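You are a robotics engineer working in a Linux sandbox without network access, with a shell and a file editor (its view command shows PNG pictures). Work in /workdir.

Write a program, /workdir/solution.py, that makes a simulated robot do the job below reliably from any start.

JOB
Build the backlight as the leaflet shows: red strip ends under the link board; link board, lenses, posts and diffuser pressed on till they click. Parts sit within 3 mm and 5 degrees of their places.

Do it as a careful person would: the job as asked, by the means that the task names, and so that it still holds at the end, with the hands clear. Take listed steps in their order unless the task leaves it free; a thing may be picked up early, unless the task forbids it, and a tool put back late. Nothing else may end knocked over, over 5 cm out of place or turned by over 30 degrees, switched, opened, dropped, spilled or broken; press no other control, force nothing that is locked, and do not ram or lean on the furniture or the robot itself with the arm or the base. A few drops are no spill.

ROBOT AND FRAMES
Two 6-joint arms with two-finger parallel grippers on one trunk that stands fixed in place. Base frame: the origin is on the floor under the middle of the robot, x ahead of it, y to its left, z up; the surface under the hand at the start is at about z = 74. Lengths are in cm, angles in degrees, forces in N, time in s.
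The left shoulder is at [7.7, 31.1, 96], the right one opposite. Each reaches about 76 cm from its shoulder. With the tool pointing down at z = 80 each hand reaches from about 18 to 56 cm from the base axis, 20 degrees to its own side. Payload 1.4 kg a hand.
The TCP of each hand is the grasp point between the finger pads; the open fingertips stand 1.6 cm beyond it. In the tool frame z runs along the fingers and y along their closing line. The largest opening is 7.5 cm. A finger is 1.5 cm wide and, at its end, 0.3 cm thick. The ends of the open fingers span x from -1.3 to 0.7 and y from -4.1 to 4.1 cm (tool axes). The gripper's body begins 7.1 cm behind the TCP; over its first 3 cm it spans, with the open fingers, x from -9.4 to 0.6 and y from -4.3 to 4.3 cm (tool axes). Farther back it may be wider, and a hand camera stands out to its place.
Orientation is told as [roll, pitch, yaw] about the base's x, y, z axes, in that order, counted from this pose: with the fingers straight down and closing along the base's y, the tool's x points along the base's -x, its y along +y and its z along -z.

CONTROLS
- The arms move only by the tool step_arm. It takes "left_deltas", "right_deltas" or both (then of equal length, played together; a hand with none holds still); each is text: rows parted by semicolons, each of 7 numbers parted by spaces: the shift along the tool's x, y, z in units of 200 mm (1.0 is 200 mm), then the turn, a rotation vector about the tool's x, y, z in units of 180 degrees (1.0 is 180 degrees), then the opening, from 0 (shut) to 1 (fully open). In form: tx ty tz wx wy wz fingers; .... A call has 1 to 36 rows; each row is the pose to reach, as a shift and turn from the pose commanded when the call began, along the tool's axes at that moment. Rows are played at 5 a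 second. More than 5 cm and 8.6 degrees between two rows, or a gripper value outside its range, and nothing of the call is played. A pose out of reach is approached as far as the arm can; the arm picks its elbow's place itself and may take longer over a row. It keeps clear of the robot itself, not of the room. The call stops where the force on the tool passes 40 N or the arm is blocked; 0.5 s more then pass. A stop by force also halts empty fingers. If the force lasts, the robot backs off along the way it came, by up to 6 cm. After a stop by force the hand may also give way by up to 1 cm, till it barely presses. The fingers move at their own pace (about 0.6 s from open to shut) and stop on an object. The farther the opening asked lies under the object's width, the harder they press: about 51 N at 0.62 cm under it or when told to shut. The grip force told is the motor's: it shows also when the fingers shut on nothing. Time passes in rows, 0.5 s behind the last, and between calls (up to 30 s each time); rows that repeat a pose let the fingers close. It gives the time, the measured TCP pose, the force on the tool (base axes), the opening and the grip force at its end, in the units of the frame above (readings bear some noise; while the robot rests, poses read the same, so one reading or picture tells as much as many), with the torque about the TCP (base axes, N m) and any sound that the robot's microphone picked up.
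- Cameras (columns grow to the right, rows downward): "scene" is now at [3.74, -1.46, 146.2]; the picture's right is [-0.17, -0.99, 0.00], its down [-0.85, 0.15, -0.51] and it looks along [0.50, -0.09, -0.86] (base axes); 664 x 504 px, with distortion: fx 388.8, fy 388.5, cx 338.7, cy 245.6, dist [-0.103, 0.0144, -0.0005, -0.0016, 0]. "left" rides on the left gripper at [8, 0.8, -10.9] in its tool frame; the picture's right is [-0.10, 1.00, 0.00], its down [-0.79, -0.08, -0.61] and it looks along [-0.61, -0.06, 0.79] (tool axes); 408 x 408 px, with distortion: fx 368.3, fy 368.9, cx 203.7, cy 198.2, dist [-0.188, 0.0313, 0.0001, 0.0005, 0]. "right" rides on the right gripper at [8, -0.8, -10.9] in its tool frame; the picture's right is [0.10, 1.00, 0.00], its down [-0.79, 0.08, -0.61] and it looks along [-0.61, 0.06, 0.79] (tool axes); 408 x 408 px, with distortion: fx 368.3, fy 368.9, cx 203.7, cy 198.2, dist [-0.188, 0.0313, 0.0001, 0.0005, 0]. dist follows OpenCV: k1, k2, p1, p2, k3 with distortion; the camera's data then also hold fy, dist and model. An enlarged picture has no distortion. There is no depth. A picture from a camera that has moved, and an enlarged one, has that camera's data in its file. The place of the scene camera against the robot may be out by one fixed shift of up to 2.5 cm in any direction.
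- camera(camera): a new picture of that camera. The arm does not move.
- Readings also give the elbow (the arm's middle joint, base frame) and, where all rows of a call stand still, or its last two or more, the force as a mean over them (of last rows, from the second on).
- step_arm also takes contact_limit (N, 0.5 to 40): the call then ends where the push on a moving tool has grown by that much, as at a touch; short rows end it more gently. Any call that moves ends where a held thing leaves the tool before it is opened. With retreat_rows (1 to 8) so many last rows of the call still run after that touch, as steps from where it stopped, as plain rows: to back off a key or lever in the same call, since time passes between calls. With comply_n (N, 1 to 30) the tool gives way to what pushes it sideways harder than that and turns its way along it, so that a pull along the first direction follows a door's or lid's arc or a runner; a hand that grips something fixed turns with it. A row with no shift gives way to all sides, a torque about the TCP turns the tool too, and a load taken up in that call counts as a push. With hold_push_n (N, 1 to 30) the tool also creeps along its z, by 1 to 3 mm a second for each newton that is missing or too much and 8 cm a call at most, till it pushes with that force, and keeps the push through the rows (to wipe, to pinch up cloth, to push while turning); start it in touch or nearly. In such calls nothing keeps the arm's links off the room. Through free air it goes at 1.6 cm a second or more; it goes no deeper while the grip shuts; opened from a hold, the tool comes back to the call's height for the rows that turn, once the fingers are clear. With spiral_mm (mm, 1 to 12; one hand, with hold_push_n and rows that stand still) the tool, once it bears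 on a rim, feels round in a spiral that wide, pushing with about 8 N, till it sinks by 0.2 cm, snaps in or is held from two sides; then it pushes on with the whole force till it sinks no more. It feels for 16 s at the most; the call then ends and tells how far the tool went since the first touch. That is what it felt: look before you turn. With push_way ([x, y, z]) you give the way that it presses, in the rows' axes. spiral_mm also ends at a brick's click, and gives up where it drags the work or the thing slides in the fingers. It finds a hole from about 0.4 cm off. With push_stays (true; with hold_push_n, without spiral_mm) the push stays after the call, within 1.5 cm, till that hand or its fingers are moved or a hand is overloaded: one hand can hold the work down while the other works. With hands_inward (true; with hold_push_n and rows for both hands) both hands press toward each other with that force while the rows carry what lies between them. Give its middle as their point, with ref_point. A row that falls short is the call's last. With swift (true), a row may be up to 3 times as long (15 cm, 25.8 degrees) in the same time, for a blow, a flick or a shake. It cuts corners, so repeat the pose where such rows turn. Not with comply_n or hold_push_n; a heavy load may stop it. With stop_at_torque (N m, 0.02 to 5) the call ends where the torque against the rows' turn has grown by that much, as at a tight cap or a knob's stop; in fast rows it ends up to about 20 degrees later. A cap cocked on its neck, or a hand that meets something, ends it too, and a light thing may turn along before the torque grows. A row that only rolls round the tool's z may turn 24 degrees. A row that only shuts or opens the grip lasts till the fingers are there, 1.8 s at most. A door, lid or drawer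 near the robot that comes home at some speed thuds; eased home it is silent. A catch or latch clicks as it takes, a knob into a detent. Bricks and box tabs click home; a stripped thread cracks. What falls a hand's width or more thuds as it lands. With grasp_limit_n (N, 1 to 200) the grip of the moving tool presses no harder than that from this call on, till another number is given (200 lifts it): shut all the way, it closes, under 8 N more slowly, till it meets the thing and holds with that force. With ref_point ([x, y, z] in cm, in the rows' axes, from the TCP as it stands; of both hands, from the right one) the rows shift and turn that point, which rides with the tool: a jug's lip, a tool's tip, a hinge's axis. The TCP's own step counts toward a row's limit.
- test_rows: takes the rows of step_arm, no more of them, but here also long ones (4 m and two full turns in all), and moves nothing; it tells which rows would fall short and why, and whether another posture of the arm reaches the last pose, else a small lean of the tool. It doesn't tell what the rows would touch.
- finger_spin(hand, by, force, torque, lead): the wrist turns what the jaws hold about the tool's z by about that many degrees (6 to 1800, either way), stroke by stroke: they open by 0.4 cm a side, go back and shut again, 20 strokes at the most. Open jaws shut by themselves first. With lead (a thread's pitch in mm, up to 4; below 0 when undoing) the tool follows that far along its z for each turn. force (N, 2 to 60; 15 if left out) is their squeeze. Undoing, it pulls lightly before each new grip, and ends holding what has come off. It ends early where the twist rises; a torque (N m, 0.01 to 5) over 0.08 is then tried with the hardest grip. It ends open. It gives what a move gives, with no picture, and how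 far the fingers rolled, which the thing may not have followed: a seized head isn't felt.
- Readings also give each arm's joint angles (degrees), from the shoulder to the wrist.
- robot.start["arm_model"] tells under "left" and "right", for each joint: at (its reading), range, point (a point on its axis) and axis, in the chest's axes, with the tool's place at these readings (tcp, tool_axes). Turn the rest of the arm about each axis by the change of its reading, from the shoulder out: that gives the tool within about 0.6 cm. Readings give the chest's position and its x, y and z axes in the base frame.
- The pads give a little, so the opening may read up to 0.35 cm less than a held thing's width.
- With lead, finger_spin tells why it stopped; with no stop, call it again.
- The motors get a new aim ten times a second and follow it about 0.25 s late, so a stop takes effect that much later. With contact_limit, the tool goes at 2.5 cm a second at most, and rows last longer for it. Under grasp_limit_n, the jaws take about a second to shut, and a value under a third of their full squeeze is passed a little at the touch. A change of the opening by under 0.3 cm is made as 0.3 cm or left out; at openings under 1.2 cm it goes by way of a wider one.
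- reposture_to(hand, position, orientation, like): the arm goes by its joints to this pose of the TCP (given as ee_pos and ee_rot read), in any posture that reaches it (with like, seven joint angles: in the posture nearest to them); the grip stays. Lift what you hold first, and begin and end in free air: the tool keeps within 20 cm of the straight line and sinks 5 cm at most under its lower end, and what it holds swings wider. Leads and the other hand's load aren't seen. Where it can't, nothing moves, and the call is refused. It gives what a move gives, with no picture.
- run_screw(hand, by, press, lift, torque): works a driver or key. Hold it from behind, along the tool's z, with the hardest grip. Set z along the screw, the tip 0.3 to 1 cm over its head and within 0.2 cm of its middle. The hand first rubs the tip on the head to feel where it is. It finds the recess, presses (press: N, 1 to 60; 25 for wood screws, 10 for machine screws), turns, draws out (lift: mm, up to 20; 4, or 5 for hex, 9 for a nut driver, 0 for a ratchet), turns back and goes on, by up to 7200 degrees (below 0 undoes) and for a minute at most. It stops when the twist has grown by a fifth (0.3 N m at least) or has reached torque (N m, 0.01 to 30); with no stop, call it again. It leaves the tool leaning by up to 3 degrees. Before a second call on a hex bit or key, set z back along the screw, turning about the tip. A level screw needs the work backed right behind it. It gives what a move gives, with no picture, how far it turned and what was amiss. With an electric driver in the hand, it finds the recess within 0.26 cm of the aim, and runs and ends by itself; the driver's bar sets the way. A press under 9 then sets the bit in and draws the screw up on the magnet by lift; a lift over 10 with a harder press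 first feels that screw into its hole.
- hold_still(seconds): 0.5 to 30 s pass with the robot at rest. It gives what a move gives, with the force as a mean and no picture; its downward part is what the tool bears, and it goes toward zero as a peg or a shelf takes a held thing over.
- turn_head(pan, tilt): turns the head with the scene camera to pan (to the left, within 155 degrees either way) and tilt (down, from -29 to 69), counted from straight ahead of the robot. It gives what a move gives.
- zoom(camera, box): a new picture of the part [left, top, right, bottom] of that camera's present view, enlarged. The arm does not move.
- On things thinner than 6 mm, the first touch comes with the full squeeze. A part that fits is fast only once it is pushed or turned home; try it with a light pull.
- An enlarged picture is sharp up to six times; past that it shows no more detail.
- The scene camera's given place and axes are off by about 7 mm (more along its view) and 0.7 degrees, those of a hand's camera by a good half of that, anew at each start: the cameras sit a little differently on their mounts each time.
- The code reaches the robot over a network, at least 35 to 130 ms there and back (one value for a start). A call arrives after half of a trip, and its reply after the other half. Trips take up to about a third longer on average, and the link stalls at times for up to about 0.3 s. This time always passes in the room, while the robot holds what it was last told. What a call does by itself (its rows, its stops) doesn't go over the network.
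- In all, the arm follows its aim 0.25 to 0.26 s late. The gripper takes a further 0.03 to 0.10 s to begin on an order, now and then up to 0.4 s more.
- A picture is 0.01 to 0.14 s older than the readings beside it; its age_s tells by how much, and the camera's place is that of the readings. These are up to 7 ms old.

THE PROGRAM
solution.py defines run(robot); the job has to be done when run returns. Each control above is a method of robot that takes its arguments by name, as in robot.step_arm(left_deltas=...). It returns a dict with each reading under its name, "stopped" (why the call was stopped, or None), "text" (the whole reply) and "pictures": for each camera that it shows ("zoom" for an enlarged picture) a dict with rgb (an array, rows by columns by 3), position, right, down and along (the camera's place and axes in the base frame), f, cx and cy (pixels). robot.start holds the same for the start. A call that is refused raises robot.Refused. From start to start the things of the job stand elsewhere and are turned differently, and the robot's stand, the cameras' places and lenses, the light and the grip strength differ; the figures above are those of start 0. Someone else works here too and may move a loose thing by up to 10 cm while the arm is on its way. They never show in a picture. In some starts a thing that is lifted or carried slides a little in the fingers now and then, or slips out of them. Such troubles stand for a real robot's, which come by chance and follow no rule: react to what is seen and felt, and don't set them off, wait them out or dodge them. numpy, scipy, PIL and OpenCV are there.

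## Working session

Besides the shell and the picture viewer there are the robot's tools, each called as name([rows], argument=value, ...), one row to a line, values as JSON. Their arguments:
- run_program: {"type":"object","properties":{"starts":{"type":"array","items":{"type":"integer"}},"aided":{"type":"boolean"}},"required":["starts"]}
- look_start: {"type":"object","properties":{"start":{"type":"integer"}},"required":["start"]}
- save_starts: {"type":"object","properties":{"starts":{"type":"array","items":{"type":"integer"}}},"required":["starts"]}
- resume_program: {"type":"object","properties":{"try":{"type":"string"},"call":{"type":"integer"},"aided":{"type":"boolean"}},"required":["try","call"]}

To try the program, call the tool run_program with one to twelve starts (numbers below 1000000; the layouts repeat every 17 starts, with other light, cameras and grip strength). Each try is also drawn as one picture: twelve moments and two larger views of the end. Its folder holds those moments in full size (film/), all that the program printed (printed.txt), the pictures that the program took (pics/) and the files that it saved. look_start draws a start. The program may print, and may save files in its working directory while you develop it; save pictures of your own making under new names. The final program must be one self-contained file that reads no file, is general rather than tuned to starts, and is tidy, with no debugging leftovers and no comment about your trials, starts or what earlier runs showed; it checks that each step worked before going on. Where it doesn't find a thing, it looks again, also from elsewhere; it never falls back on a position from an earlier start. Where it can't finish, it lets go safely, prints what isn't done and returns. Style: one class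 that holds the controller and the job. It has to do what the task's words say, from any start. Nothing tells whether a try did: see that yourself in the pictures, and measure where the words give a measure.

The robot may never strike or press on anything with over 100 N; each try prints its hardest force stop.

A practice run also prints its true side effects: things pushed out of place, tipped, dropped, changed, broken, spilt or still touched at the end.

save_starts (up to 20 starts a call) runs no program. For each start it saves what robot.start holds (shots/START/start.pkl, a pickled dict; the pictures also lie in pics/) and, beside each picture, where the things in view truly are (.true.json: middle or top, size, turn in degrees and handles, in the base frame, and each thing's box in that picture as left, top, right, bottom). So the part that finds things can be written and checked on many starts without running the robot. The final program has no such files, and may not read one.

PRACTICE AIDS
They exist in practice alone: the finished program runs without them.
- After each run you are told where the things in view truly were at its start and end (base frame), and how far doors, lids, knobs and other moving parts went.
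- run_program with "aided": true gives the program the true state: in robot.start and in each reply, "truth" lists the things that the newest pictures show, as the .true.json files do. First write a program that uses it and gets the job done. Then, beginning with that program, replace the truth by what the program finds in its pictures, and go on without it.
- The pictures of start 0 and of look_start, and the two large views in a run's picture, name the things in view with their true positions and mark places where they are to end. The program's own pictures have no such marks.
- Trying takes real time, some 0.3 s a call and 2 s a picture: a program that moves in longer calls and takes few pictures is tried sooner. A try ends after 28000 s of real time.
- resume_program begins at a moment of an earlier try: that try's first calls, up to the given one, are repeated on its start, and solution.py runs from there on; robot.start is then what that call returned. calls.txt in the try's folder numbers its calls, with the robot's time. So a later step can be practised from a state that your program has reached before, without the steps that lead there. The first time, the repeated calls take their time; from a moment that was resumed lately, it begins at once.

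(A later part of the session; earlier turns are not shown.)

```bash
cd /workdir; cat src/p1_geom.py src/p2_models.py
```

```text
"""Builds the backlight of the leaflet with two soft arms and three cameras.

Lengths are in cm, angles in degrees, forces in N; a pose is a 4 x 4 matrix.
"""
import functools
import itertools
import re
from types import SimpleNamespace as Record

import cv2
import numpy as np
from scipy.optimize import linprog
from scipy.spatial.transform import Rotation

cv2.setNumThreads(1)

# ---------------------------------------------------------------- geometry

X, Y, Z = np.eye(3)
DOWN = np.diag([-1.0, 1.0, -1.0])


def spin(vector):
    """Rotation matrix of a rotation vector in degrees."""
    return cv2.Rodrigues(np.radians(np.asarray(vector, float)))[0]


def spin_of(matrix):
    return Rotation.from_matrix(matrix[:3, :3]).as_rotvec(degrees=True)


def pose(place=(0, 0, 0), axes=np.eye(3)):
    matrix = np.eye(4)
    matrix[:3, :3], matrix[:3, 3] = axes, place
    return matrix


def inverse(matrix):
    return pose(-matrix[:3, 3] @ matrix[:3, :3], matrix[:3, :3].T)


def carry(matrix, points):
    return np.asarray(points, float) @ matrix[:3, :3].T + matrix[:3, 3]


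def carry_each(matrices, points):
    return points @ np.swapaxes(matrices[..., :3, :3], -1, -2) + matrices[..., None, :3, 3]


def nudged(matrix, twist):
    """The pose shifted, and turned about its own origin, along its parent's axes."""
    return pose(matrix[:3, 3] + twist[:3], spin(twist[3:]) @ matrix[:3, :3])


def twist_to(goal, start):
    return np.r_[goal[:3, 3] - start[:3, 3], spin_of(goal @ inverse(start))]


def shifted(matrices, shifts):
    moved = np.array(matrices)
    moved[..., :3, 3] += shifts
    return moved


def norm(vectors):
    return np.linalg.norm(vectors, axis=-1)


def unit(vectors):
    return vectors / (norm(vectors)[..., None] + 1e-12)


def angle(a, b):
    return np.degrees(np.arccos(np.clip(unit(a) @ unit(b), -1, 1)))


def heading(vector):
    return np.degrees(np.arctan2(vector[1], vector[0]))


def swing(a, b):
    """The smallest rotation that takes direction a to direction b."""
    return spin(unit(np.cross(a, b) + 1e-9 * X) * angle(a, b))


def twist_columns(axes, origin, point):
    """Shift of a point and turn, for one degree about each of the axes (rows)."""
    return np.hstack([np.radians(np.cross(axes, point - origin)), axes]).T


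# ---------------------------------------------------------------- the arms

SIDE = {"left": -1, "right": 1}
JOINT_LOW = np.array([-148, -88, 17, -88, 2, -118.0])
JOINT_HIGH = np.array([173, 118, 175, 88, 178, 118.0])
STIFFNESS = np.array([1.3, 1.25, 1.5, 0.2, 0.2, 0.2])      # N m per degree
TRAIL = np.array([[0.16, 0.95, 0.33, 0.35, 0.37, 0.33], [0.18, 0.73, 0.3, 0.28, 0.37, 0.3]])    # of a joint, either way
UPPER_ARM, FOREARM, WRIST, HAND = 26.4, np.array([24.5, 0, 6]), 7.4, np.array([-4.4, 0, -16.63])


def shoulder(hand):
    return np.array([6.0, -30.0 * SIDE[hand], 96.0])


def linkage(hand, joints):
    """A point on each joint's axis, the axes, and the tool's pose."""
    side = SIDE[hand]
    base = spin(side * joints[0] * Z)
    upper = base @ spin(joints[1] * Y)
    fore = upper @ spin((joints[2] - 90) * Y)
    wrist = fore @ spin((joints[3] - 90) * Y)
    tool = wrist @ spin(side * (90 - joints[4]) * X) @ spin(-side * joints[5] * Z)
    points = np.cumsum([shoulder(hand), 2 * base[:, 0], UPPER_ARM * upper[:, 2], fore @ FOREARM,
                        -WRIST * wrist[:, 2], np.zeros(3)], axis=0)
    axes = np.array([side * Z, base[:, 1], base[:, 1], base[:, 1], -side * wrist[:, 0], -side * tool[:, 2]])
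    return points, axes, pose(points[-1] + tool @ HAND, tool @ DOWN)


def forward(hand, joints):
    return linkage(hand, joints)[2]


def solve_joints(hand, tools):
    """Joint angles for one tool pose or many; out of reach the elbow comes out under its limit."""
    side = SIDE[hand]
    axes = tools[..., :3, :3] @ DOWN
    x, y, z = np.moveaxis(tools[..., :3, 3] - axes @ HAND - shoulder(hand), -1, 0)
    azimuth = np.arctan2(y, x)
    cos, sin = np.cos(azimuth)[..., None], np.sin(azimuth)[..., None]
    ahead = cos * axes[..., 0, :] + sin * axes[..., 1, :]
    across = cos * axes[..., 1, :] - sin * axes[..., 0, :]
    pitch = np.arctan2(ahead[..., 2], axes[..., 2, 2])
    lean = -np.arcsin(np.clip(across[..., 2], -1, 1))
    roll = np.arctan2(across[..., 0], across[..., 1])
    out, up = np.hypot(x, y) - 2 + WRIST * np.sin(pitch), z + WRIST * np.cos(pitch)
    fore = norm(FOREARM)
    bend = np.arccos(np.clip((out ** 2 + up ** 2 - UPPER_ARM ** 2 - fore ** 2) / (2 * UPPER_ARM * fore), -1, 1))
    second = np.arctan2(out, up) - np.arctan2(fore * np.sin(bend), UPPER_ARM + fore * np.cos(bend))
    third = bend + np.arctan2(FOREARM[2], FOREARM[0])
    return np.degrees(np.stack([side * azimuth, second, third, pitch + np.pi - second - third,
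                                np.pi / 2 - side * lean, -side * roll], axis=-1))


def joint_margin(joints):
    return np.minimum(joints - JOINT_LOW, JOINT_HIGH - joints).min(axis=-1)


def weight_torques(hand, joints):
    """Rough torque of the arm's own weight about each joint, in N m."""
    points, axes, tool = linkage(hand, joints)
    middles = [*(points[1:4] + points[2:5]) / 2, tool[:3, 3] - 11 * tool[:3, 2]]
    torques = np.zeros(6)
    for middle, mass, joints_above in zip(middles, (1.5, 1.0, 0.4, 0.8), (2, 3, 4, 6)):
        arms = np.cross(middle - points[:joints_above], -Z)
        torques[:joints_above] += 0.0981 * mass * (arms * axes[:joints_above]).sum(axis=1)
    return torques


def bends(hand, joints, force):
    """How far the soft joints must aim past their places for the fingertips to press down with a force."""
    points, axes, tool = linkage(hand, joints)
    angles = -force * np.degrees(twist_columns(axes, points, carry(tool, 1.3 * Z))[2]) / 100 / STIFFNESS
    return angles + np.clip(angles, -TRAIL[0], TRAIL[1])


# ---------------------------------------------------------------- shapes

# How the logarithm of red, green and blue grows outward across a solid's outline.
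ANY, DARK, BLACK, LIGHT = (0, 0, 0), (0.58, 0.58, 0.58), (-0.1, 0.4, 0.9), (-0.9, -0.4, 0)
YELLOW, RED, GREEN, BEIGE = (-0.5, -0.3, 0.8), (-0.8, 0.5, 0.3), (0.6, -1.0, 0.35), (-0.8, 0, 0.6)


def solid(lower, upper, shade=None, creases=0.0, shortest=0.0, step=0.3):
    """A convex body between two rings of corners, with sample points on its edges.

    Without a shade it only hides what lies behind it. Creases is how much its inner edges count.
    """
    lower, upper = np.array(lower, float), np.array(upper, float)
    count = len(lower)
    middle = (lower.mean(axis=0) + upper.mean(axis=0)) / 2
    next_lower, next_upper = np.roll(lower, -1, axis=0), np.roll(upper, -1, axis=0)
    normals = unit(np.vstack([np.cross(next_upper - lower, upper - next_lower)]
                             + [np.cross(ring[1] - ring[0], ring[2] - ring[1]) for ring in (lower, upper)]))
    anchors = np.vstack([lower, lower[0], upper[0]])
    normals *= np.sign(((anchors - middle) * normals).sum(axis=1))[:, None]
    rows = []
    for i in range(count if shade else 0):
        for a, b, face, sharp in ((lower[i], next_lower[i], count, creases),
                                  (upper[i], next_upper[i], count + 1, creases),
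                                  (lower[i], upper[i], (i - 1) % count, creases * (count == 4))):
            length = norm(b - a)
            pieces = int(length / step + 0.987) if length > shortest else 0
            for k in range(pieces):
                rows.append([*(a + (b - a) * (k + 0.5) / pieces), *((b - a) / length),
                             *normals[i], *normals[face], *shade, sharp])
    corners = np.vstack([lower, upper])
    return Record(edges=np.array(rows).reshape(-1, 16), normals=normals, offsets=(corners @ normals.T).max(axis=0),
                  corners=corners, middle=middle, radius=norm(corners - middle).max())


def box(xs, ys, zs, *style, **options):
    rings = [[(xs[i], ys[j], z) for i, j in ((0, 0), (1, 0), (1, 1), (0, 1))] for z in zs]
    return solid(*rings, *style, **options)


def cone(x, y, zs, radii, *style, sides=14, **options):
    turns = np.arange(sides) * 2 * np.pi / sides
    rings = [np.c_[x + r * np.cos(turns), y + r * np.sin(turns), np.full(sides, z)] for z, r in zip(zs, radii)]
    return solid(*rings, *style, **options)


def peg(x, y, zs, radii, shade):
    """A cylinder with a tapering tip."""
    stem, tip = cone(x, y, zs[:2], radii[:1] * 2, shade), cone(x, y, zs[1:], radii, shade)
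    tip.edges = tip.edges[tip.edges[:, 2] > zs[1] + 0.01]
    return [stem, tip]


def span(middle, half):
    return middle - half, middle + half


def shape(solids):
    """Solids taken together: their edges and corners, points all over them, their middle and their reach."""
    edges, corners = np.vstack([s.edges for s in solids]), np.vstack([s.corners for s in solids])
    points = np.vstack([corners, edges[:, :3], edges[::3, :3] * (0.5, 0.5, 1)])
    return Record(solids=solids, edges=edges, corners=corners, points=points, middle=corners.mean(axis=0),
                  radius=norm(corners).max())


def hidden_by(body, eye, points):
    """Which points the solids of a shape hide from the eye (all in the shape's frame)."""
    sights = eye - points
    lengths = norm(sights)
    sights = sights / lengths[:, None]
    hidden = np.zeros(len(points), bool)
    for piece in body.solids:
        near = np.flatnonzero(norm(np.cross(piece.middle - points, sights)) < piece.radius)
        if not len(near):
            continue
        room = piece.offsets - 0.012 - points[near] @ piece.normals.T
        rate = sights[near] @ piece.normals.T
        rate[abs(rate) < 1e-9] = 1e-9
        enter = np.where(rate < 0, room / rate, 0).max(axis=1)
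        leave = np.where(rate > 0, room / rate, lengths[near, None]).min(axis=1)
        hidden[near] |= leave > np.maximum(enter, 0)
    return hidden


# ---------------------------------------------------------------- pictures

BLOOM = 0.2    # pixels by which a bright area spreads into a dark one


def prepare(picture):
    """A picture with its lens data, and the logarithm of its colours for finding edges."""
    axes = np.array([picture["right"], picture["down"], picture["along"]], float).T
    u, _, v = np.linalg.svd(axes)
    rgb = np.asarray(picture["rgb"], np.float32)
    smooth = cv2.GaussianBlur(rgb, (0, 0), 0.6) + 40
    seen = np.pad(np.ones(np.array(rgb.shape[:2]) - 8, bool), 4)
    return Record(rgb=rgb, smooth=smooth, tone=np.log(smooth), seen=seen, told=pose(picture["position"], u @ v),
                  focal=np.array([picture["f"], picture.get("fy", picture["f"])]),
                  centre=np.array([picture["cx"], picture["cy"]]), size=np.array(rgb.shape[1::-1]),
                  dist=np.array(picture.get("dist", np.zeros(5)), float))


def project(picture, points):
    """Pixels of points given in the camera's frame."""
    limit = 1.2 if picture.dist.any() else 8
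    flat = np.clip(points[..., :2] / np.maximum(points[..., 2:], 0.1), -limit, limit)
    x, y = flat[..., 0], flat[..., 1]
    k1, k2, p1, p2, _ = picture.dist
    r2 = x * x + y * y
    gain = 1 + k1 * r2 + k2 * r2 * r2
    bent = np.stack([x * gain + 2 * p1 * x * y + p2 * (r2 + 2 * x * x),
                     y * gain + p1 * (r2 + 2 * y * y) + 2 * p2 * x * y], axis=-1)
    return bent * picture.focal + picture.centre


def inside(picture, pixels):
    columns, rows = np.moveaxis(np.clip(pixels, 0, picture.size - 1).astype(int), -1, 0)
    return picture.seen[rows, columns]


def paint(mask, picture, body, where, swell=0):
    """Marks the pixels that a shape covers; where is its pose in the camera's frame."""
    for piece in body.solids:
        corners = carry(where, piece.corners)
        hull = cv2.convexHull(np.rint(project(picture, corners)).astype(np.int32))
        if corners[:, 2].max() > 0:
            cv2.fillConvexPoly(mask, hull, 1)
            cv2.polylines(mask, [hull], True, 1, 2 * int(swell) + 1)
    return mask


def disc(diameter):
    return cv2.getStructuringElement(cv2.MORPH_ELLIPSE, (int(diameter) | 1,) * 2)


def sample(image, pixels):
    return cv2.remap(image, pixels.astype(np.float32), None, cv2.INTER_LINEAR, borderMode=cv2.BORDER_REPLICATE)


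def outline(picture, camera, body, where, screens):
    """The visible edge points of a shape: pixels, outward normals, shades, and their motion per twist."""
    eye = carry(inverse(where), camera[:3, 3])
    edges = body.edges
    sight = unit(eye - edges[:, :3])
    first, second = (sight * edges[:, 6:9]).sum(axis=1), (sight * edges[:, 9:12]).sum(axis=1)
    rim = (first > 0) != (second > 0)
    index = np.flatnonzero(rim | ((np.minimum(first, second) > 0.2) & (edges[:, 15] > 0)))
    view = inverse(camera)
    index = index[inside(picture, project(picture, carry(view @ where, edges[index, :3])))]
    for screen, place in [(body, where), *screens]:
        back = inverse(place)
        index = index[~hidden_by(screen, carry(back, camera[:3, 3]), carry(back @ where, edges[index, :3]))]
    edges, rim = edges[index], rim[index]
    points = carry(where, edges[:, :3])
    pixels = project(picture, carry(view, points))
    slope = np.stack([project(picture, carry(view, points + 0.01 * axis)) - pixels for axis in (X, Y, Z)], -1) * 100
    tangent = unit(np.einsum("nij,nj->ni", slope, edges[:, 3:6] @ where[:3, :3].T))
    normal = tangent[:, ::-1] * (1, -1)
    outward = np.einsum("nij,nj->ni", slope, (edges[:, 6:9] + edges[:, 9:12]) @ where[:3, :3].T)
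    normal *= np.where((normal * outward).sum(axis=1) < 0, -1, 1)[:, None]
    turning = np.radians(np.cross((points - where[:3, 3])[:, None], slope))
    return Record(index=index, pixels=pixels, normal=normal, shade=edges[:, 12:15] * rim[:, None],
                  weight=np.maximum(rim, edges[:, 15]), motion=np.concatenate([slope, turning], axis=2))


def rough_match(picture, line, spread):
    """Best twist on a lattice over the likely ones, and the spread that the lattice leaves."""
    pick = np.unique(np.linspace(0, len(line.pixels) - 1, 140).astype(int))
    pixels, normal, shade, motion = line.pixels[pick], line.normal[pick], line.shade[pick], line.motion[pick]
    root = np.linalg.cholesky(spread + 1e-10 * np.eye(6))
    power, ways = np.linalg.eigh(root.T @ np.einsum("nij,nik->jk", motion, motion) @ root / len(pick))
    reach, ways = np.sqrt(np.maximum(power, 1e-9)), root @ ways
    step = 1.5
    while np.prod(2 * (3 * reach / step + 0.3).astype(int) + 1.0) > 14000:
        step *= 1.15
    counts = (3 * reach / step + 0.3).astype(int)
    lattice = np.stack(np.meshgrid(*[np.arange(-n, n + 1) * step / r for n, r in zip(counts, reach)]), -1).reshape(-1, 6)
    lattice = lattice[norm(lattice) < 3.3]
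    twists = lattice @ ways.T
    spots = pixels.astype(np.float32) + (twists @ motion.reshape(-1, 6).T).astype(np.float32).reshape(len(twists), -1, 2)
    cell = max(1.0, 0.6 * step)
    low = np.clip(spots.min(axis=(0, 1)), 0, picture.size - 2) - cell
    cells = ((np.clip(spots.max(axis=(0, 1)), 1, picture.size) - low) / cell).astype(int) + 3
< truncated lines 349-587 >
... height, and which colours fill which rectangles.
PATTERNS = {"pan": (2, [("light", [(span(0, 13.2), span(0, 8.2))])]),
            "diffuser": (1.3, [("white", [(span(0, 12.6), span(0, 7.6))])]),
            "mat": (0.6, [("dark", [(span(0, 12.5), span(0, 7.5))])]),
            "rack": (0.9, [("wood", RACK)]),
            "strip": (0.2, [("white", [((-10, 11.5), span(0, 0.8))]), ("red", [(span(-10.75, 0.6), span(0, 0.7))])]),
            "board": (0.3, [("green", [(span(0, 0.7), span(y, 1.1)) for y in (-2.1, 2.1)])])}
FINGERS = {side: finger_shape(side) for side in (1, -1)}
PALM = shape([box((-9.4, 1.2), span(0, 12), (-10, -6.3))])
GRIPPER = shape([box((-10, 1.2), span(0, 6.4), (-25, -6.6)), box((1, 10), span(0, 3), (-14, -9))])
LIMBS = [shape([box(span(0, 5.5), span(0, 5.5), (-5, length + 5))]) for length in (UPPER_ARM, norm(FOREARM), WRIST)]
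PAN_MOUTH = shape([box(span(0, 13.5), span(0, 8.5), (PAN_TOP - 0.01, PAN_TOP))])
PLATE = shape([box((-17, PLATE_FRONT), span(0, PLATE_SIDE), (PLATE_UNDERSIDE, PLATE_TOP))])


def right_way_up(picture, camera, where):
    """Whether a lens shows its dark hole just when its pose says so."""
    face = carry(where, 0.5 * Z) + 0.45 * Z
    rings = face + np.array([0.2, 0.65])[:, None, None] * turns(15)[:, :3, 0]
    inner, outer = np.median(sample(picture.smooth, project(picture, carry(inverse(camera), rings)))[..., 1], axis=1)
    return abs(where[2, 2]) < 0.8 or (inner < 0.86 * outer) == (where[2, 2] < 0)


def seats():
    """The leaflet's steps: each part's kind and its place in the pan's frame."""
    steps = [("strip", (0, side * RIB_Y, RIB_TOP)) for side in (1, -1)] + [("board", (SOCKET_X, 0, SOCKET_TOP))]
    steps += [("lens", (x, side * RIB_Y, RIB_TOP + STRIP_TOP)) for side in (1, -1) for x in LEDS]
    steps += [("post", (x, 0, PAN_FLOOR)) for x in POST_PINS] + [("diffuser", (0, 0, PAN_TOP - 0.9))]
    return [Record(kind=kind, local=pose(place), thing=None) for kind, place in steps]


@functools.lru_cache(maxsize=None)
def turns(step):
    return np.array([pose(axes=spin(degrees * Z)) for degrees in range(0, 360, step)])


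SYMMETRY = {"strip": turns(360), "board": turns(180), "diffuser": turns(180), "lens": turns(15), "post": turns(15)}
ROUND = {"lens": (0.9, 0.82, 1.05), "post": (0.65, 1.2, 2.7)}    # radius, height of the cylinder, whole height
# From what tilt a part that is let go falls safely upright, onto its side, or upside down.
SAFE_TILT = {"strip": (45, 0, 0), "board": (42, 15, 0), "diffuser": (5, 0, 0), "lens": (36, 14, 14), "post": (24, 13, 0)}
# How high over its seat a part begins to be guided, how high it stays till it is pressed, and how hard that may take.
ENTRY = {"strip": 0.5, "board": 0.5, "lens": 0.28, "post": 0.55, "diffuser": 0.75}
UNPRESSED = {"strip": 0.08, "board": 0.18, "lens": 0.16, "post": 0.16, "diffuser": 0.2}
PUSH = {"strip": 5, "board": 34, "lens": 18, "post": 30, "diffuser": 5}


# ---------------------------------------------------------------- heights

CELL, MAP_CORNER, MAP_SIZE = 0.2, np.array([0.0, -90.0]), np.array([480, 900])


def cell_of(points):
    return np.clip(np.rint((points[..., :2] - MAP_CORNER) / CELL).astype(int), 0, MAP_SIZE - 1)


def height_at(heights, points):
    cells = cell_of(points)
    return heights[cells[..., 0], cells[..., 1]]


def stamp(heights, body, where, margin=0.1):
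    """Raises a map of heights to the top of a shape."""
    for piece in body.solids:
        corners = carry(where, piece.corners)
        low, high = cell_of(corners.min(axis=0) - margin), cell_of(corners.max(axis=0) + margin) + 1
        normals = piece.normals @ where[:3, :3].T
        spots = MAP_CORNER + CELL * np.moveaxis(np.mgrid[low[0]:high[0], low[1]:high[1]], 0, -1)
        room = piece.offsets + normals @ where[:3, 3] + margin * norm(normals[:, :2]) - spots @ normals[:, :2].T
        rise = np.where(abs(normals[:, 2]) < 1e-6, 1e-6, normals[:, 2])
        top = np.minimum((room / rise)[..., rise > 0].min(axis=-1), corners[:, 2].max())
        patch = heights[low[0]:high[0], low[1]:high[1]]
        patch[:] = np.where(top >= (room / rise)[..., rise < 0].max(axis=-1), np.maximum(patch, top), patch)
    return heights


def clearance(heights, tools, points):
    """How far points that ride with each tool pose stay above the heights."""
    spots = carry_each(tools, points)
    return (spots[..., 2] - height_at(heights, spots)).min(axis=-1)


def beds(kind, places, heights):
    """How high a part would lie at each place, lengthwise along its x; infinite where it would not lie safely."""
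    width, length = np.sort(abs(SHAPES[kind].corners[:, :2]).max(axis=0)) + 1.4
    xs = np.arange(-length, length, CELL if kind == "strip" else 0.6)
    under = np.array([height_at(heights, carry_each(places, xs[:, None] * X + y * Y))
                      for y in np.linspace(-width, width, int(2 * width) + 1)])
    level = under.max(axis=(0, 2))
    borne = under > level[:, None] - 0.08
    if kind == "strip":    # it may bridge two edges
        safe = np.all([borne[..., abs(xs - end) < 3].any(axis=2) for end in (-7.3, 7.3)], axis=(0, 1))
    else:
        safe = borne.all(axis=(0, 2)) & (abs(abs(level - TABLE - MAT_TOP / 2) - MAT_TOP / 2) < 0.1)
    return np.where(safe & (level < TABLE + PAN_TOP + 0.2), level, np.inf)


def settle(body, where, heights):
    """Lowers a shape onto the heights and lets it tip, with its middle kept over one spot."""
    for _ in range(3):
        middle = carry(where, body.middle)
        points = carry(where, body.points) - middle
        needs = height_at(heights, middle + points) - points[:, 2]
        level, *slope = linprog((1, 0, 0), -np.c_[np.ones(len(points)), points[:, :2]], -needs,
                                bounds=[(None, None), (-0.3, 0.3), (-0.3, 0.3)]).x
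        axes = swing(Z, np.array([-slope[0], -slope[1], 1])) @ where[:3, :3]
        where = pose((*middle[:2], level) - axes @ body.middle, axes)
        if norm(slope) < 0.15:
            break
    return where


# ---------------------------------------------------------------- grasps

@functools.lru_cache(maxsize=None)
def finger_points(opening, closed=None):
    """Points round both fingers, with room to spare that grows away from their tips."""
    points = []
    for step, back in enumerate(np.arange(0, 8.8, 0.3)):
        spare, whole_ring = 0.1 * back, step < 3 or step % 4 == 0
        outer = opening / 2 + np.interp(back, (0, 2.4, 8.7), (0.35, 0.85, 3.0)) + spare
        points += [(x, side * y, FINGER_TIP - back) for side in (1, -1)
                   for x in np.linspace(0.67 + spare, -0.5 - 0.8 * back - spare, 2 + 2 * whole_ring)
                   for y in np.linspace((closed or opening) / 2 + 0.15, outer, 2 + whole_ring)]
    return np.array(points)


def face_points(xs, ys, z):
    """Points on a rectangle; along its rim they lie so close that no thin wall gets between them."""
    columns, rows = (enumerate(np.linspace(a, b, int((b - a) / 0.45) + 2)) for a, b in (xs, ys))
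    return [(x, y, z) for (i, x), (j, y) in itertools.product(columns, rows) if x in xs or y in ys or i % 4 == j % 4 == 0]


BODY_POINTS = np.array([*face_points((-10, 1.2), (-5, 5), -6.6), *face_points((2, 9.8), (-2.8, 2.8), -9.2),
                        *itertools.product((2, 6, 9.8), np.linspace(-2.8, 2.8, 5), (-12.8,)),
                        *itertools.product((-10, -4, 1.2), (-6.4, 0, 6.4), (-10, -13, -16, -19, -22))])
SIGHT_LINE = np.linspace((0.7, 0, 1), (8, 0, -10.9), 45)    # from the fingertips to the hand's camera


def hand_points(opening, closed=None):
    return np.vstack([finger_points(opening, closed), BODY_POINTS])


def overreach(tools, points):
    """How far ahead each tool pose must move for the points that ride with it to clear the plate and the shoulders."""
    x, y, z = np.moveaxis(carry_each(tools, points), -1, 0)
    rear = points[:, 2] < -9    # these lie well outside the camera and the wrist
    spare, headroom = np.where(rear, -0.2, 0.9), np.where(rear, -1.5, 1.2)
    plate = (abs(y) < PLATE_SIDE + 1) & (z > PLATE_UNDERSIDE) & (z < PLATE_TOP + headroom)
    shoulders = 6 + np.sqrt(np.maximum((6.3 + spare) ** 2 - (abs(y) - 30) ** 2, 0))
    return np.maximum(np.where(plate, PLATE_FRONT + spare, shoulders * (z < 100)) - x, 0).max(axis=-1)


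def skirting(tools, points, margin=0.0):
    """A row of tool poses, moved ahead round the plate; the ends no farther than they must."""
    shifts, wide = overreach(tools, points), overreach(shifted(tools, -margin * X), points)
    shifts[1:-1] = np.max([wide[:-2], wide[1:-1], wide[2:]], axis=0)
    return shifted(tools, shifts[:, None] * X)


def cramp(hand, tool, force):
    """A cost for pressing down in a pose, high where the soft arm must aim into the plate, past a limit or far off."""
    joints = solve_joints(hand, tool)
    bent = bends(hand, joints, force)
    aims = joints + np.outer((0.5, 1), bent)
    short = overreach(np.array([forward(hand, aim) for aim in aims]), hand_points(2.5)).max()
    return min(20 * short, 12 + 3 * short) + 3 * max(-joint_margin(aims).min(), 0) + 2 * max(abs(bent).max() - 13, 0)


def leaning_pad(lean):
    """A tool that closes along y and leans about it, with the lowest part of its pads at the origin."""
    axes = spin(-lean * Y) @ DOWN
    mix = np.stack(np.meshgrid(np.linspace(0, 1, 41), np.linspace(0, 1, 41)), -1).reshape(-1, 2, 1)
    flat = ((PAD[0] + mix[:, 0] * (PAD[1] - PAD[0])) * (1 - mix[:, 1])
            + (PAD[3] + mix[:, 0] * (PAD[2] - PAD[3])) * mix[:, 1])
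    spots = np.insert(flat, 1, 0, axis=1) @ axes.T
    lowest = spots[:, 2].min()
    return pose((-np.average(spots[:, 0], weights=np.maximum(lowest + 0.5 - spots[:, 2], 0)), 0, -lowest), axes)


LEANING_PADS = np.array([leaning_pad(lean) for lean in range(-48, 79, 6)])


def handles(kind, where):
    """Where a part can be pinched, in its own frame.

    Each handle is the point for the lowest part of the pads, the closing line, the way
    up, the width, how far above the point the pads may stay, and a cost.
    """
    up = where[2, :3]
    if kind in ROUND:
        radius, height, whole = ROUND[kind]
        level = unit(np.cross(up, Z) + 1e-6 * X)
        if abs(up[2]) > 0.7:
            point, up = (0.17 * Z, Z) if up[2] > 0 else ((height + 0.05) * Z, -Z)
            return [(point, spin(degrees * Z) @ level, up, 2 * radius, 0.22, 0) for degrees in range(0, 180, 15)]
        side = np.cross(Z, level)
        return [(height / 2 * Z - (radius - 0.17) * up, level, up, 2 * radius, 0.18, 0),
                (whole / 2 * Z - (radius - 0.17) * side, Z, side, whole, 0.1, 5)]
    if kind == "strip":
        return ([((x, 0, -0.37), Y, Z, 1.8, 0.4, (x / 4) ** 2) for x in np.arange(-7.5, 8, 1.5)]
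                + [((-10.76, y, 0.27), X, Z, 1.28, 0.06, 8 + 4 * abs(y)) for y in (0, -0.35, 0.35)])
    if kind == "board":
        side = X * np.sign(up[0] + 1e-6)
        return [handle for y in (0, -4.18, 4.18) for handle in
                [((0, y, 0.15), X, Z, 1.6, 0.25, abs(y)), ((0, y, 0.55) - 0.6 * side, Z, side, 1.1, 0.25, 2 + abs(y))]
                + [((x, y, 0.4), Y, Z, 1.72, 0.12, 3 + abs(y) + 4 * abs(x)) for x in (0, -0.35, 0.35)]]
    return ([((x, y, 1.25), Y, Z, 1.16, 0.2, abs(x) / 3) for x in (0, -4, 4, -8, 8) for y in (-8.32, 8.32)]
            + [((x, y, 1.25), X, Z, 1.16, 0.2, 2 + abs(y) / 3) for y in (0, -4, 4) for x in (-13.32, 13.32)])


def grasps(kind, where, heights):
    """All tool poses that can pinch a part among the heights round it."""
    found, all_heights = [], stamp(heights.copy(), SHAPES[kind], where)
    for point, line, up, width, slack, cost in handles(kind, where):
        slant = abs(where[2, :3] @ line)
        if slant > 0.3:
            continue
        tools = np.concatenate([where @ pose(point, np.array([np.cross(way, up), way, up]).T) @ LEANING_PADS
                                for way in (line, -line)])
        tools = tools[(tools[:, 2, 2] < -0.6) & (clearance(all_heights, tools, BODY_POINTS) > 0.3)]
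        for extra, aside, squeeze in ((1.4, 0, 0), (0.8, 0, 1), (0.45, 0, 3), (0.6, 0.3, 6), (0.6, -0.3, 6)):
            moved = shifted(tools, aside * where[:3, :3] @ np.cross(line, up))
            rises = np.maximum(0.02 - clearance(heights, moved, finger_points(width + extra, width)), 0)
            fits = rises <= slack
            found += [Record(hold=inverse(where) @ shifted(tool, rise * Z), width=width, opening=width + extra,
                             cost=cost + squeeze + 3 * rise + 6 * slant, thin=rise > 0.25)
                      for tool, rise in zip(moved[fits], rises[fits])]
            tools = tools[~fits]
    return found


def poises(kind, hold, opening):
    """Ways to set a held part down at the origin, lengthwise along x: the tool's pose, the part's pose at rest, a cost."""
    body, found = SHAPES[kind], []
    for lean in range(-36, 49, 6):
        leaning = pose(axes=spin(-lean * Y) @ DOWN) @ inverse(hold)
        up = leaning[2, :3]
        stable = [Z, unit(up * (1, kind in ROUND, 0) + 1e-6 * X), -Z]
        for flips, (way, limit) in enumerate(zip(stable, SAFE_TILT[kind])):
            part = pose(axes=spin(np.clip(90 - angle(leaning[:3, :3] @ way, Y), -12, 12) * X)) @ leaning
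            tilt = angle(part[2, :3], way)
            if tilt >= limit:
                continue
            corners = carry(part, body.corners)
            foot = corners[corners[:, 2].argmin()]
            rest = pose(foot, swing(part[:3, :3] @ way, Z)) @ pose(-foot) @ part
            lowest = min(foot[2], carry(part @ hold, hand_points(opening))[:, 2].min() - 0.03)
            rest[2, 3] += lowest - carry(rest, body.corners)[:, 2].min()
            middle = carry(rest, body.middle)
            fall = carry(part, body.middle)[2] - middle[2]
            if fall < 0.75:
                lengthwise = heading(rest[:3, int(kind == "board")])
                origin = pose(axes=spin(-lengthwise * Z)) @ pose((-middle[0], -middle[1], -lowest))
                found.append(Record(tool=origin @ part @ hold, rest=origin @ rest, flips=flips,
                                    cost=16 * flips + 3 * (tilt / limit) ** 2 + 6 * max(fall, 0)))
    return sorted(found, key=lambda poise: poise.cost)


def strain(hand, joints, tools):
    """A cost for each posture: infinite out of reach, high near a joint's limit or at a steep lean."""
    margin = joint_margin(joints)
    cost = (np.degrees(np.arccos(np.clip(-tools[..., 2, 2], -1, 1))) / 22) ** 2 + (joints[..., 5] / 90) ** 2
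    cost += 12 / np.maximum(margin + 1, 0.1) + (np.maximum(joints[..., 0] - 50, 0) / 12) ** 2
    cost += (np.maximum(58 - joints[..., 2], 0) / 18) ** 2    # a stretched arm is hard to set finely
    cost += (np.maximum(joints[..., 2] - 148, 0) / 3) ** 2    # a folded one comes near itself
    return np.where((margin > 1.5) & (joints[..., 0] < 75) & (SIDE[hand] * tools[..., 1, 3] < 24), cost, np.inf)
```

```bash
cd /workdir; sed -n 345,498p src/p1_geom.py; sed -n 1,92p src/p2_models.py
```

```text
    spots = pixels.astype(np.float32) + (twists @ motion.reshape(-1, 6).T).astype(np.float32).reshape(len(twists), -1, 2)
    cell = max(1.0, 0.6 * step)
    low = np.clip(spots.min(axis=(0, 1)), 0, picture.size - 2) - cell
    cells = ((np.clip(spots.max(axis=(0, 1)), 1, picture.size) - low) / cell).astype(int) + 3
    cell, cells = (cell, cells) if cells.prod() < 20000 else (2 * cell, cells // 2 + 2)
    grid = low + cell * np.stack(np.meshgrid(np.arange(cells[0]), np.arange(cells[1])), -1)
    (left, top), (right, bottom) = np.maximum(low - 2 * step, 0).astype(int), (grid[-1, -1] + 2 * step).astype(int)
    smooth = sample(cv2.GaussianBlur(picture.tone[top:bottom, left:right], (0, 0), 0.5 * step), grid - (left, top))
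    down, right = (g.reshape(-1, 3) * max(step, 2.5) / cell for g in np.gradient(smooth, axis=(0, 1)))
    nx, ny = normal.astype(np.float32).T[:, :, None]
    signed = np.hstack([shade * nx, shade * ny]).astype(np.float32) @ np.hstack([right, down]).T
    tensor = np.stack([right * right, 2 * right * down, down * down]).sum(axis=2)
    response = np.where(shade.any(axis=1)[:, None], signed, np.sqrt(abs(np.hstack([nx * nx, nx * ny, ny * ny]) @ tensor)))
    response = np.clip(response, -0.05, None)
    response /= abs(response) + 0.15
    response[:, ~inside(picture, grid).ravel()] = 0.1
    at = np.clip((spots - low.astype(np.float32)) / cell + 0.5, 0, cells - 1).astype(np.int32)
    score = response[np.arange(len(pick)), at[..., 1] * cells[0] + at[..., 0]].mean(axis=1)
    best = np.argmax(score - 0.004 * (lattice ** 2).sum(axis=1))
    return twists[best], (ways * np.minimum(1, 0.55 * step / reach) ** 2) @ ways.T, step


def edge_offsets(picture, line, width):
    """How far outward of each outline point its edge lies, how clear it is, and whether its inner side is the brighter."""
    steps = np.arange(-5, 5.1, 0.5)
    profile = sample(picture.smooth, line.pixels[:, None] + steps[:, None] * line.normal[:, None])
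    profile /= profile.mean(axis=1, keepdims=True)
    change, steps = profile[:, 2:] - profile[:, :-2], steps[1:-1]
    response = np.where(line.shade.any(axis=1)[:, None], (change * line.shade[:, None]).sum(axis=2), norm(change))
    before, middle, after = response[:, :-2], response[:, 1:-1], response[:, 2:]
    merit = np.where((middle >= before) & (middle > after), np.sqrt(np.maximum(middle, 0)), 0)
    merit *= np.exp(-0.5 * (steps[1:-1] / width) ** 2)
    at = np.arange(len(merit)), merit.argmax(axis=1)
    bend = np.minimum(before[at] + after[at] - 2 * middle[at], -1e-6)
    offsets = steps[1:-1][at[1]] + 0.5 * np.clip(0.5 * (before[at] - after[at]) / bend, -0.5, 0.5)
    inner, outer = (profile[at[0], np.clip(at[1] + 2 + side, 0, profile.shape[1] - 1)].mean(axis=1) for side in (-4, 4))
    polarity = np.tanh(3 * np.log(inner / outer))
    return offsets - BLOOM * polarity, np.clip((middle[at] - 0.012) / 0.04, 0, 1) * (merit[at] > 0), polarity


def match(picture, camera, body, where, spread, screens=()):
    """Lays a shape on the edges in a picture, starting from a pose with a given spread.

    Gives the twist to the best pose, the information that the picture holds
    about it, and the share of the outline that found an edge.
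    """
    twist, left = np.zeros(6), spread
    for _ in range(4):
        line = outline(picture, camera, body, nudged(where, twist), screens)
        if len(line.pixels) < 8:
            return None
        change, left, step = rough_match(picture, line, left)
        twist = twist + change
        if step < 1.6:
            break
    prior = np.linalg.inv(spread + 1e-10 * np.eye(6))
    for width in (2.5, 1.8, 1.3, 1.0):
        line = outline(picture, camera, body, nudged(where, twist), screens)
        if len(line.pixels) < 8:
            return None
        offsets, clear, polarity = edge_offsets(picture, line, width)
        # The seventh unknown is how much more than usual bright areas swell in this picture.
        rows = np.c_[np.einsum("ni,nij->nj", line.normal, line.motion), polarity]
        misses = offsets
        for _ in range(3):
            weights = clear / (1 + (misses / (0.5 * width)) ** 2) * min(2.0, 200 / len(rows))
            normal_matrix, pull = rows.T @ (rows * weights[:, None]), rows.T @ (weights * offsets)
            normal_matrix[6, 6] += 1 / 0.15 ** 2
            change = np.linalg.solve(normal_matrix + np.pad(prior, (0, 1)), pull - np.r_[prior @ twist, 0])
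            misses = offsets - rows @ change
        twist = twist + change[:6]
    information = normal_matrix[:6, :6] - np.outer(normal_matrix[6, :6], normal_matrix[6, :6]) / normal_matrix[6, 6]
    tolerance = np.clip(0.035 * picture.focal[0] / norm(where[:3, 3] - camera[:3, 3]), 1, 1.8)
    found = clear * (abs(misses) < tolerance) * (abs(offsets) < tolerance + 0.8)
    return Record(twist=twist, information=information, pull=(information + prior) @ twist, count=len(found),
                  share=np.average(found, weights=line.weight), surprise=twist @ prior @ twist, found=found, line=line)


def balanced(picture):
    """A picture's colours, scaled so that the blue table always looks the same."""
    red, green, blue = picture.rgb[::4, ::4].reshape(-1, 3).T
    table = (blue > 1.22 * green) & (green > 1.3 * red) & (blue > 70)
    if table.mean() < 0.04:
        return picture.rgb
    colour = np.median([red[table], green[table], blue[table]], axis=1)
    return picture.rgb * np.float32(110 / colour[1] * ((0.64, 1, 1.39) / (colour / colour[1])) ** 0.6)


def from_above(pictures, camera, low, high, cell):
    """Pictures of one camera, redrawn as if it looked straight down: a plan of the table between two corners."""
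    axes = np.diag([1.0, -1.0, -1.0])
    size = np.ceil((np.array(high) - low) / cell).astype(int)
    spots = np.dstack(np.broadcast_arrays(low[0] + cell * np.arange(size[0]), high[1] - cell * np.arange(size[1])[:, None], TABLE))
    rays = carry(inverse(camera), spots[::4, ::4])
    knots = np.dstack(np.meshgrid(np.arange(size[0]), np.arange(size[1]))) / 4
    rgb, total = np.zeros((*size[::-1], 3), np.float32), np.zeros(size[::-1], np.float32)
    for picture in pictures:
        pixels = sample(project(picture, rays).astype(np.float32), knots)
        weight = np.clip(np.minimum(pixels, picture.size - 1 - pixels).min(axis=-1), 0, 30).astype(np.float32)
        weight[-4:] = weight[:, -4:] = 0
        rgb += sample(balanced(picture), pixels) * weight[..., None]
        total += weight
    x, y, z = camera[:3, 3]
    plan = prepare({"rgb": rgb / np.maximum(total, 1e-6)[..., None], "position": (x, y, z), "right": X, "down": -Y,
                    "along": -Z, "f": (z - TABLE) / cell, "cx": (x - low[0]) / cell, "cy": (high[1] - y) / cell})
    plan.turned, plan.cell = pose(axes=camera[:3, :3].T @ axes), cell
    plan.seen &= total > 5
    return plan


def colours(rgb):
    """Masks of the colours that tell the things apart, in a balanced picture."""
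    red, green, blue = np.moveaxis(cv2.GaussianBlur(rgb, (0, 0), 0.8) + 1, -1, 0)
    warm, cool = red / green, blue / green
    plain = (abs(warm - 0.95) < 0.2) & (abs(cool - 1.04) < 0.13)
    return {"blue": (cool > 1.24) & (warm < 0.8), "plain": plain, "light": (red > 70) & (cool < 1.19),
            "white": plain & (green > 180), "dark": (green > 8) & (green < 90) & (cool < 1.2) & (abs(warm - 1) < 0.25),
            "red": warm > 2, "green": (warm < 0.75) & (cool < 0.9), "wood": (warm > 1.04) & (warm < 1.5) & (cool < 0.8)}


def table_top(plan):
    """The pixels of a plan that show bare table, and those within the table's outline."""
    blue = cv2.morphologyEx(np.uint8(colours(plan.rgb)["blue"] & plan.seen), cv2.MORPH_OPEN, disc(9))
    rims = cv2.findContours(blue, cv2.RETR_EXTERNAL, cv2.CHAIN_APPROX_SIMPLE)[0]
    rims = [rim for rim in rims if cv2.contourArea(rim) * plan.cell ** 2 > 300]
    if not rims:
        raise RuntimeError("the table is not in view")
    return blue > 0, cv2.fillConvexPoly(np.zeros_like(blue), cv2.convexHull(np.vstack(rims)), 1) > 0


def pattern_peaks(masks, cell, pattern, step, count):
    """The best places of a pattern of coloured rectangles in a plan: score, pixel and yaw."""
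    reach = max(np.hypot(max(map(abs, xs)), max(map(abs, ys))) for _, boxes in pattern for xs, ys in boxes) + 1.5
    coarse = max(1, round(reach / 40 / cell))
    half = int(reach / cell / coarse)
    xs, ys = np.meshgrid(*[np.arange(-half, half + 1) * cell * coarse] * 2)
    layers = [cv2.blur(masks[colour].astype(np.float32), (coarse, coarse), anchor=(0, 0))[::coarse, ::coarse]
              for colour, _ in pattern]
    best, yaws = np.full(layers[0].shape, -1, np.float32), np.zeros(layers[0].shape)
    for yaw in np.arange(0, 360 if pattern[-1][0] == "red" else 180, step):
        along, across, _ = np.moveaxis(np.dstack([xs, -ys, 0 * xs]) @ spin(yaw * Z), -1, 0)
        score = 0
        for layer, (_, boxes) in zip(layers, pattern):
            out = np.min([np.maximum(np.maximum(a - along, along - b), np.maximum(c - across, across - d))
                          for (a, b), (c, d) in boxes], axis=0)
            core, ring = np.clip(0.5 - out / cell / coarse, 0, 1), (out > 0.5) & (out < 1.5)
            score = score + cv2.filter2D(layer, -1, np.float32(core / core.sum() - 0.8 * ring / ring.sum()) / len(pattern),
                                         borderType=cv2.BORDER_CONSTANT)
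        yaws[score > best] = yaw
        best = np.maximum(best, score)
    for _ in range(count):
        _, score, _, spot = cv2.minMaxLoc(best)
        yield score, (np.array(spot) + 0.5) * coarse - 0.5, yaws[spot[::-1]]
        cv2.circle(best, spot, int(max(2.5, 0.3 * reach) / cell / coarse), -1, -1)


# ---------------------------------------------------------------- the parts
# Every part has its origin under its middle. The pan's socket is at its -x
# end and its label on its -y side; a strip's red end is at its -x end.

TABLE = 74.0
PAN_FLOOR, PAN_TOP, RIB_TOP, SOCKET_TOP = 0.45, 3.2, 1.08, 1.81
RIB_Y, SOCKET_X, SOCKET_Y = 4.2, -10.8, 1.7
STRIP_PINS, POST_PINS, LEDS = (-8.5, 7.0), (-5.0, 1.8, 8.6), (-6.0, -0.8, 4.4, 9.6)
STRIP_TOP, MAT_TOP = 0.18, 0.6
COVER_SPOTS = [(0, 0, 3.55), (0, 8.3, 4.45), (0, -8.3, 4.45), (13.3, 0, 4.45), (-13.3, 0, 4.45)]
PLATE_FRONT, PLATE_SIDE, PLATE_UNDERSIDE, PLATE_TOP = 16.8, 43.5, 80.1, 86.0    # the arms stand on this plate
FINGER_TIP = 1.6
PAD = np.array([(0.66, FINGER_TIP), (-0.5, FINGER_TIP), (-2.43, -0.8), (0.68, -0.8)])


def frame_sides(length, width, thickness):
    for side in (1, -1):
        yield span(0, length / 2), (side * (width / 2 - thickness), side * width / 2)
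        yield (side * (length / 2 - thickness), side * length / 2), span(0, width / 2)


def hole(x, y, z, radius, shade):
    return cone(x, y, span(z, 0.001), (radius, radius), shade, shortest=0.05)


def pan_shape():
    solids = [box(span(0, 13.4), span(0, 8.4), (0, PAN_FLOOR)),
              box(span(SOCKET_X, 0.77), span(0, 2.46), (PAN_FLOOR, SOCKET_TOP), DARK)]
    for sides, rim in zip(frame_sides(26.9, 16.91, 0.275), frame_sides(26.9, 16.91, 0.2)):
        wall = box(*sides, (PAN_FLOOR, PAN_TOP - 0.01), DARK, shortest=5, step=0.7)
        wall.edges = wall.edges[(abs(wall.edges[:, :3]) < (13.4, 8.4, 1)).all(axis=1)]
        solids += [wall, box(*rim, (PAN_TOP - 0.01, PAN_TOP), LIGHT, shortest=5, step=0.7)]
    for side in (1, -1):
        solids.append(box((-11.6, 11.2), span(side * RIB_Y, 0.55), (PAN_FLOOR, RIB_TOP)))
        solids += peg(SOCKET_X, side * SOCKET_Y, (SOCKET_TOP, 2.13, 2.32), (0.25, 0.09), YELLOW)
        for x in STRIP_PINS:
            solids += peg(x, side * RIB_Y, (RIB_TOP, 1.44, 1.58), (0.197, 0.093), YELLOW)
    for x in POST_PINS:
        solids += peg(x, 0, (PAN_FLOOR, 0.84, 1.05), (0.276, 0.115), DARK)
    return shape(solids)


def strip_shape():
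    return shape([box((-11.52, 11.46), span(0, 0.892), (0, STRIP_TOP), LIGHT, shortest=1, step=0.45),
                  box((-11.49, -10.135), span(0, 0.782), (STRIP_TOP, 0.66), RED)]
                 + [hole(x, 0, STRIP_TOP, 0.285, DARK) for x in STRIP_PINS]
                 + [piece for x in LEDS for piece in peg(x, 0, (STRIP_TOP, 0.295, 0.465), (0.284, 0.156), YELLOW)])


def board_shape():
    return shape([box(span(0, 0.795), span(0, 5.1), (0, 0.32), GREEN, shortest=1)]
                 + [box(span(0, 0.788), span(y, 0.88), (0.32, 1.07), BEIGE, creases=0.3) for y in (-4.19, 0, 4.19)]
                 + [hole(0, y, 0.32, 0.31, tuple(-part for part in GREEN)) for y in (-SOCKET_Y, SOCKET_Y)])


def lens_shape():
    return shape([cone(0, 0, (0, 0.82), (0.9, 0.9), ANY, creases=1.0, sides=32),
                  cone(0, 0, (0.82, 1.05), (0.87, 0.5), sides=12)])


def post_shape():
    tip = cone(0, 0, (1.2, 2.7), (0.45, 0.15), ANY, step=0.15)
    tip.edges = tip.edges[tip.edges[:, 2] > 1.21]
    return shape([cone(0, 0, (0, 1.2), (0.655, 0.655), ANY, creases=1.0, sides=24, step=0.15), tip])


def diffuser_shape():
    return shape([box(span(0, 12.74), span(0, 7.74), (1.09, 1.1), LIGHT, step=0.7), box(span(0, 13), span(0, 8), (0.9, 1.09))]
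                 + [box(xs, ys, (0, 2), DARK, shortest=5, step=0.7) for xs, ys in frame_sides(27.8, 17.8, 1.16)])


def finger_shape(side):
    """One finger, with the origin on the tool's z axis when it is shut."""
    def ring(z, back, thickness, front=0.67):
        return [(front, 0, z), (front, side * thickness, z), (back, side * 0.6 * thickness, z), (back, 0, z)]
    end = solid(ring(-0.8, -2.43, 0.68), ring(FINGER_TIP, -0.5, 0.27), DARK, step=0.12)
    end.edges = end.edges[end.edges[:, 2] > -0.7]
    return shape([end, solid(ring(-7.5, -8, 3.7, 0.75), ring(-0.7, -2.5, 0.75, 0.75))])


RACK = [(span(-9.6, 0.6), span(0, 5)), (span(9.6, 0.6), span(0, 5)), (span(0, 9), span(0, 0.4))]
SHAPES = {"pan": pan_shape(), "strip": strip_shape(), "board": board_shape(), "lens": lens_shape(),
          "post": post_shape(), "diffuser": diffuser_shape(),
          "mat": shape([box(span(0, 12.5), span(0, 7.5), (0, MAT_TOP), BLACK, shortest=5, step=0.7)]),
          "rack": shape([box(*bar, (0, top), YELLOW, shortest=1.3, step=0.45) for bar, top in zip(RACK, (1.2, 1.2, 0.4))])}
COUNT = {"pan": 1, "diffuser": 1, "mat": 1, "rack": 1, "strip": 2, "board": 1, "lens": 8, "post": 3}
# The larger things as seen from above: at what height, and which colours fill which rectangles.
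PATTERNS = {"pan": (2, [("light", [(span(0, 13.2), span(0, 8.2))])]),
            "diffuser": (1.3, [("white", [(span(0, 12.6), span(0, 7.6))])]),
            "mat": (0.6, [("dark", [(span(0, 12.5), span(0, 7.5))])]),
```

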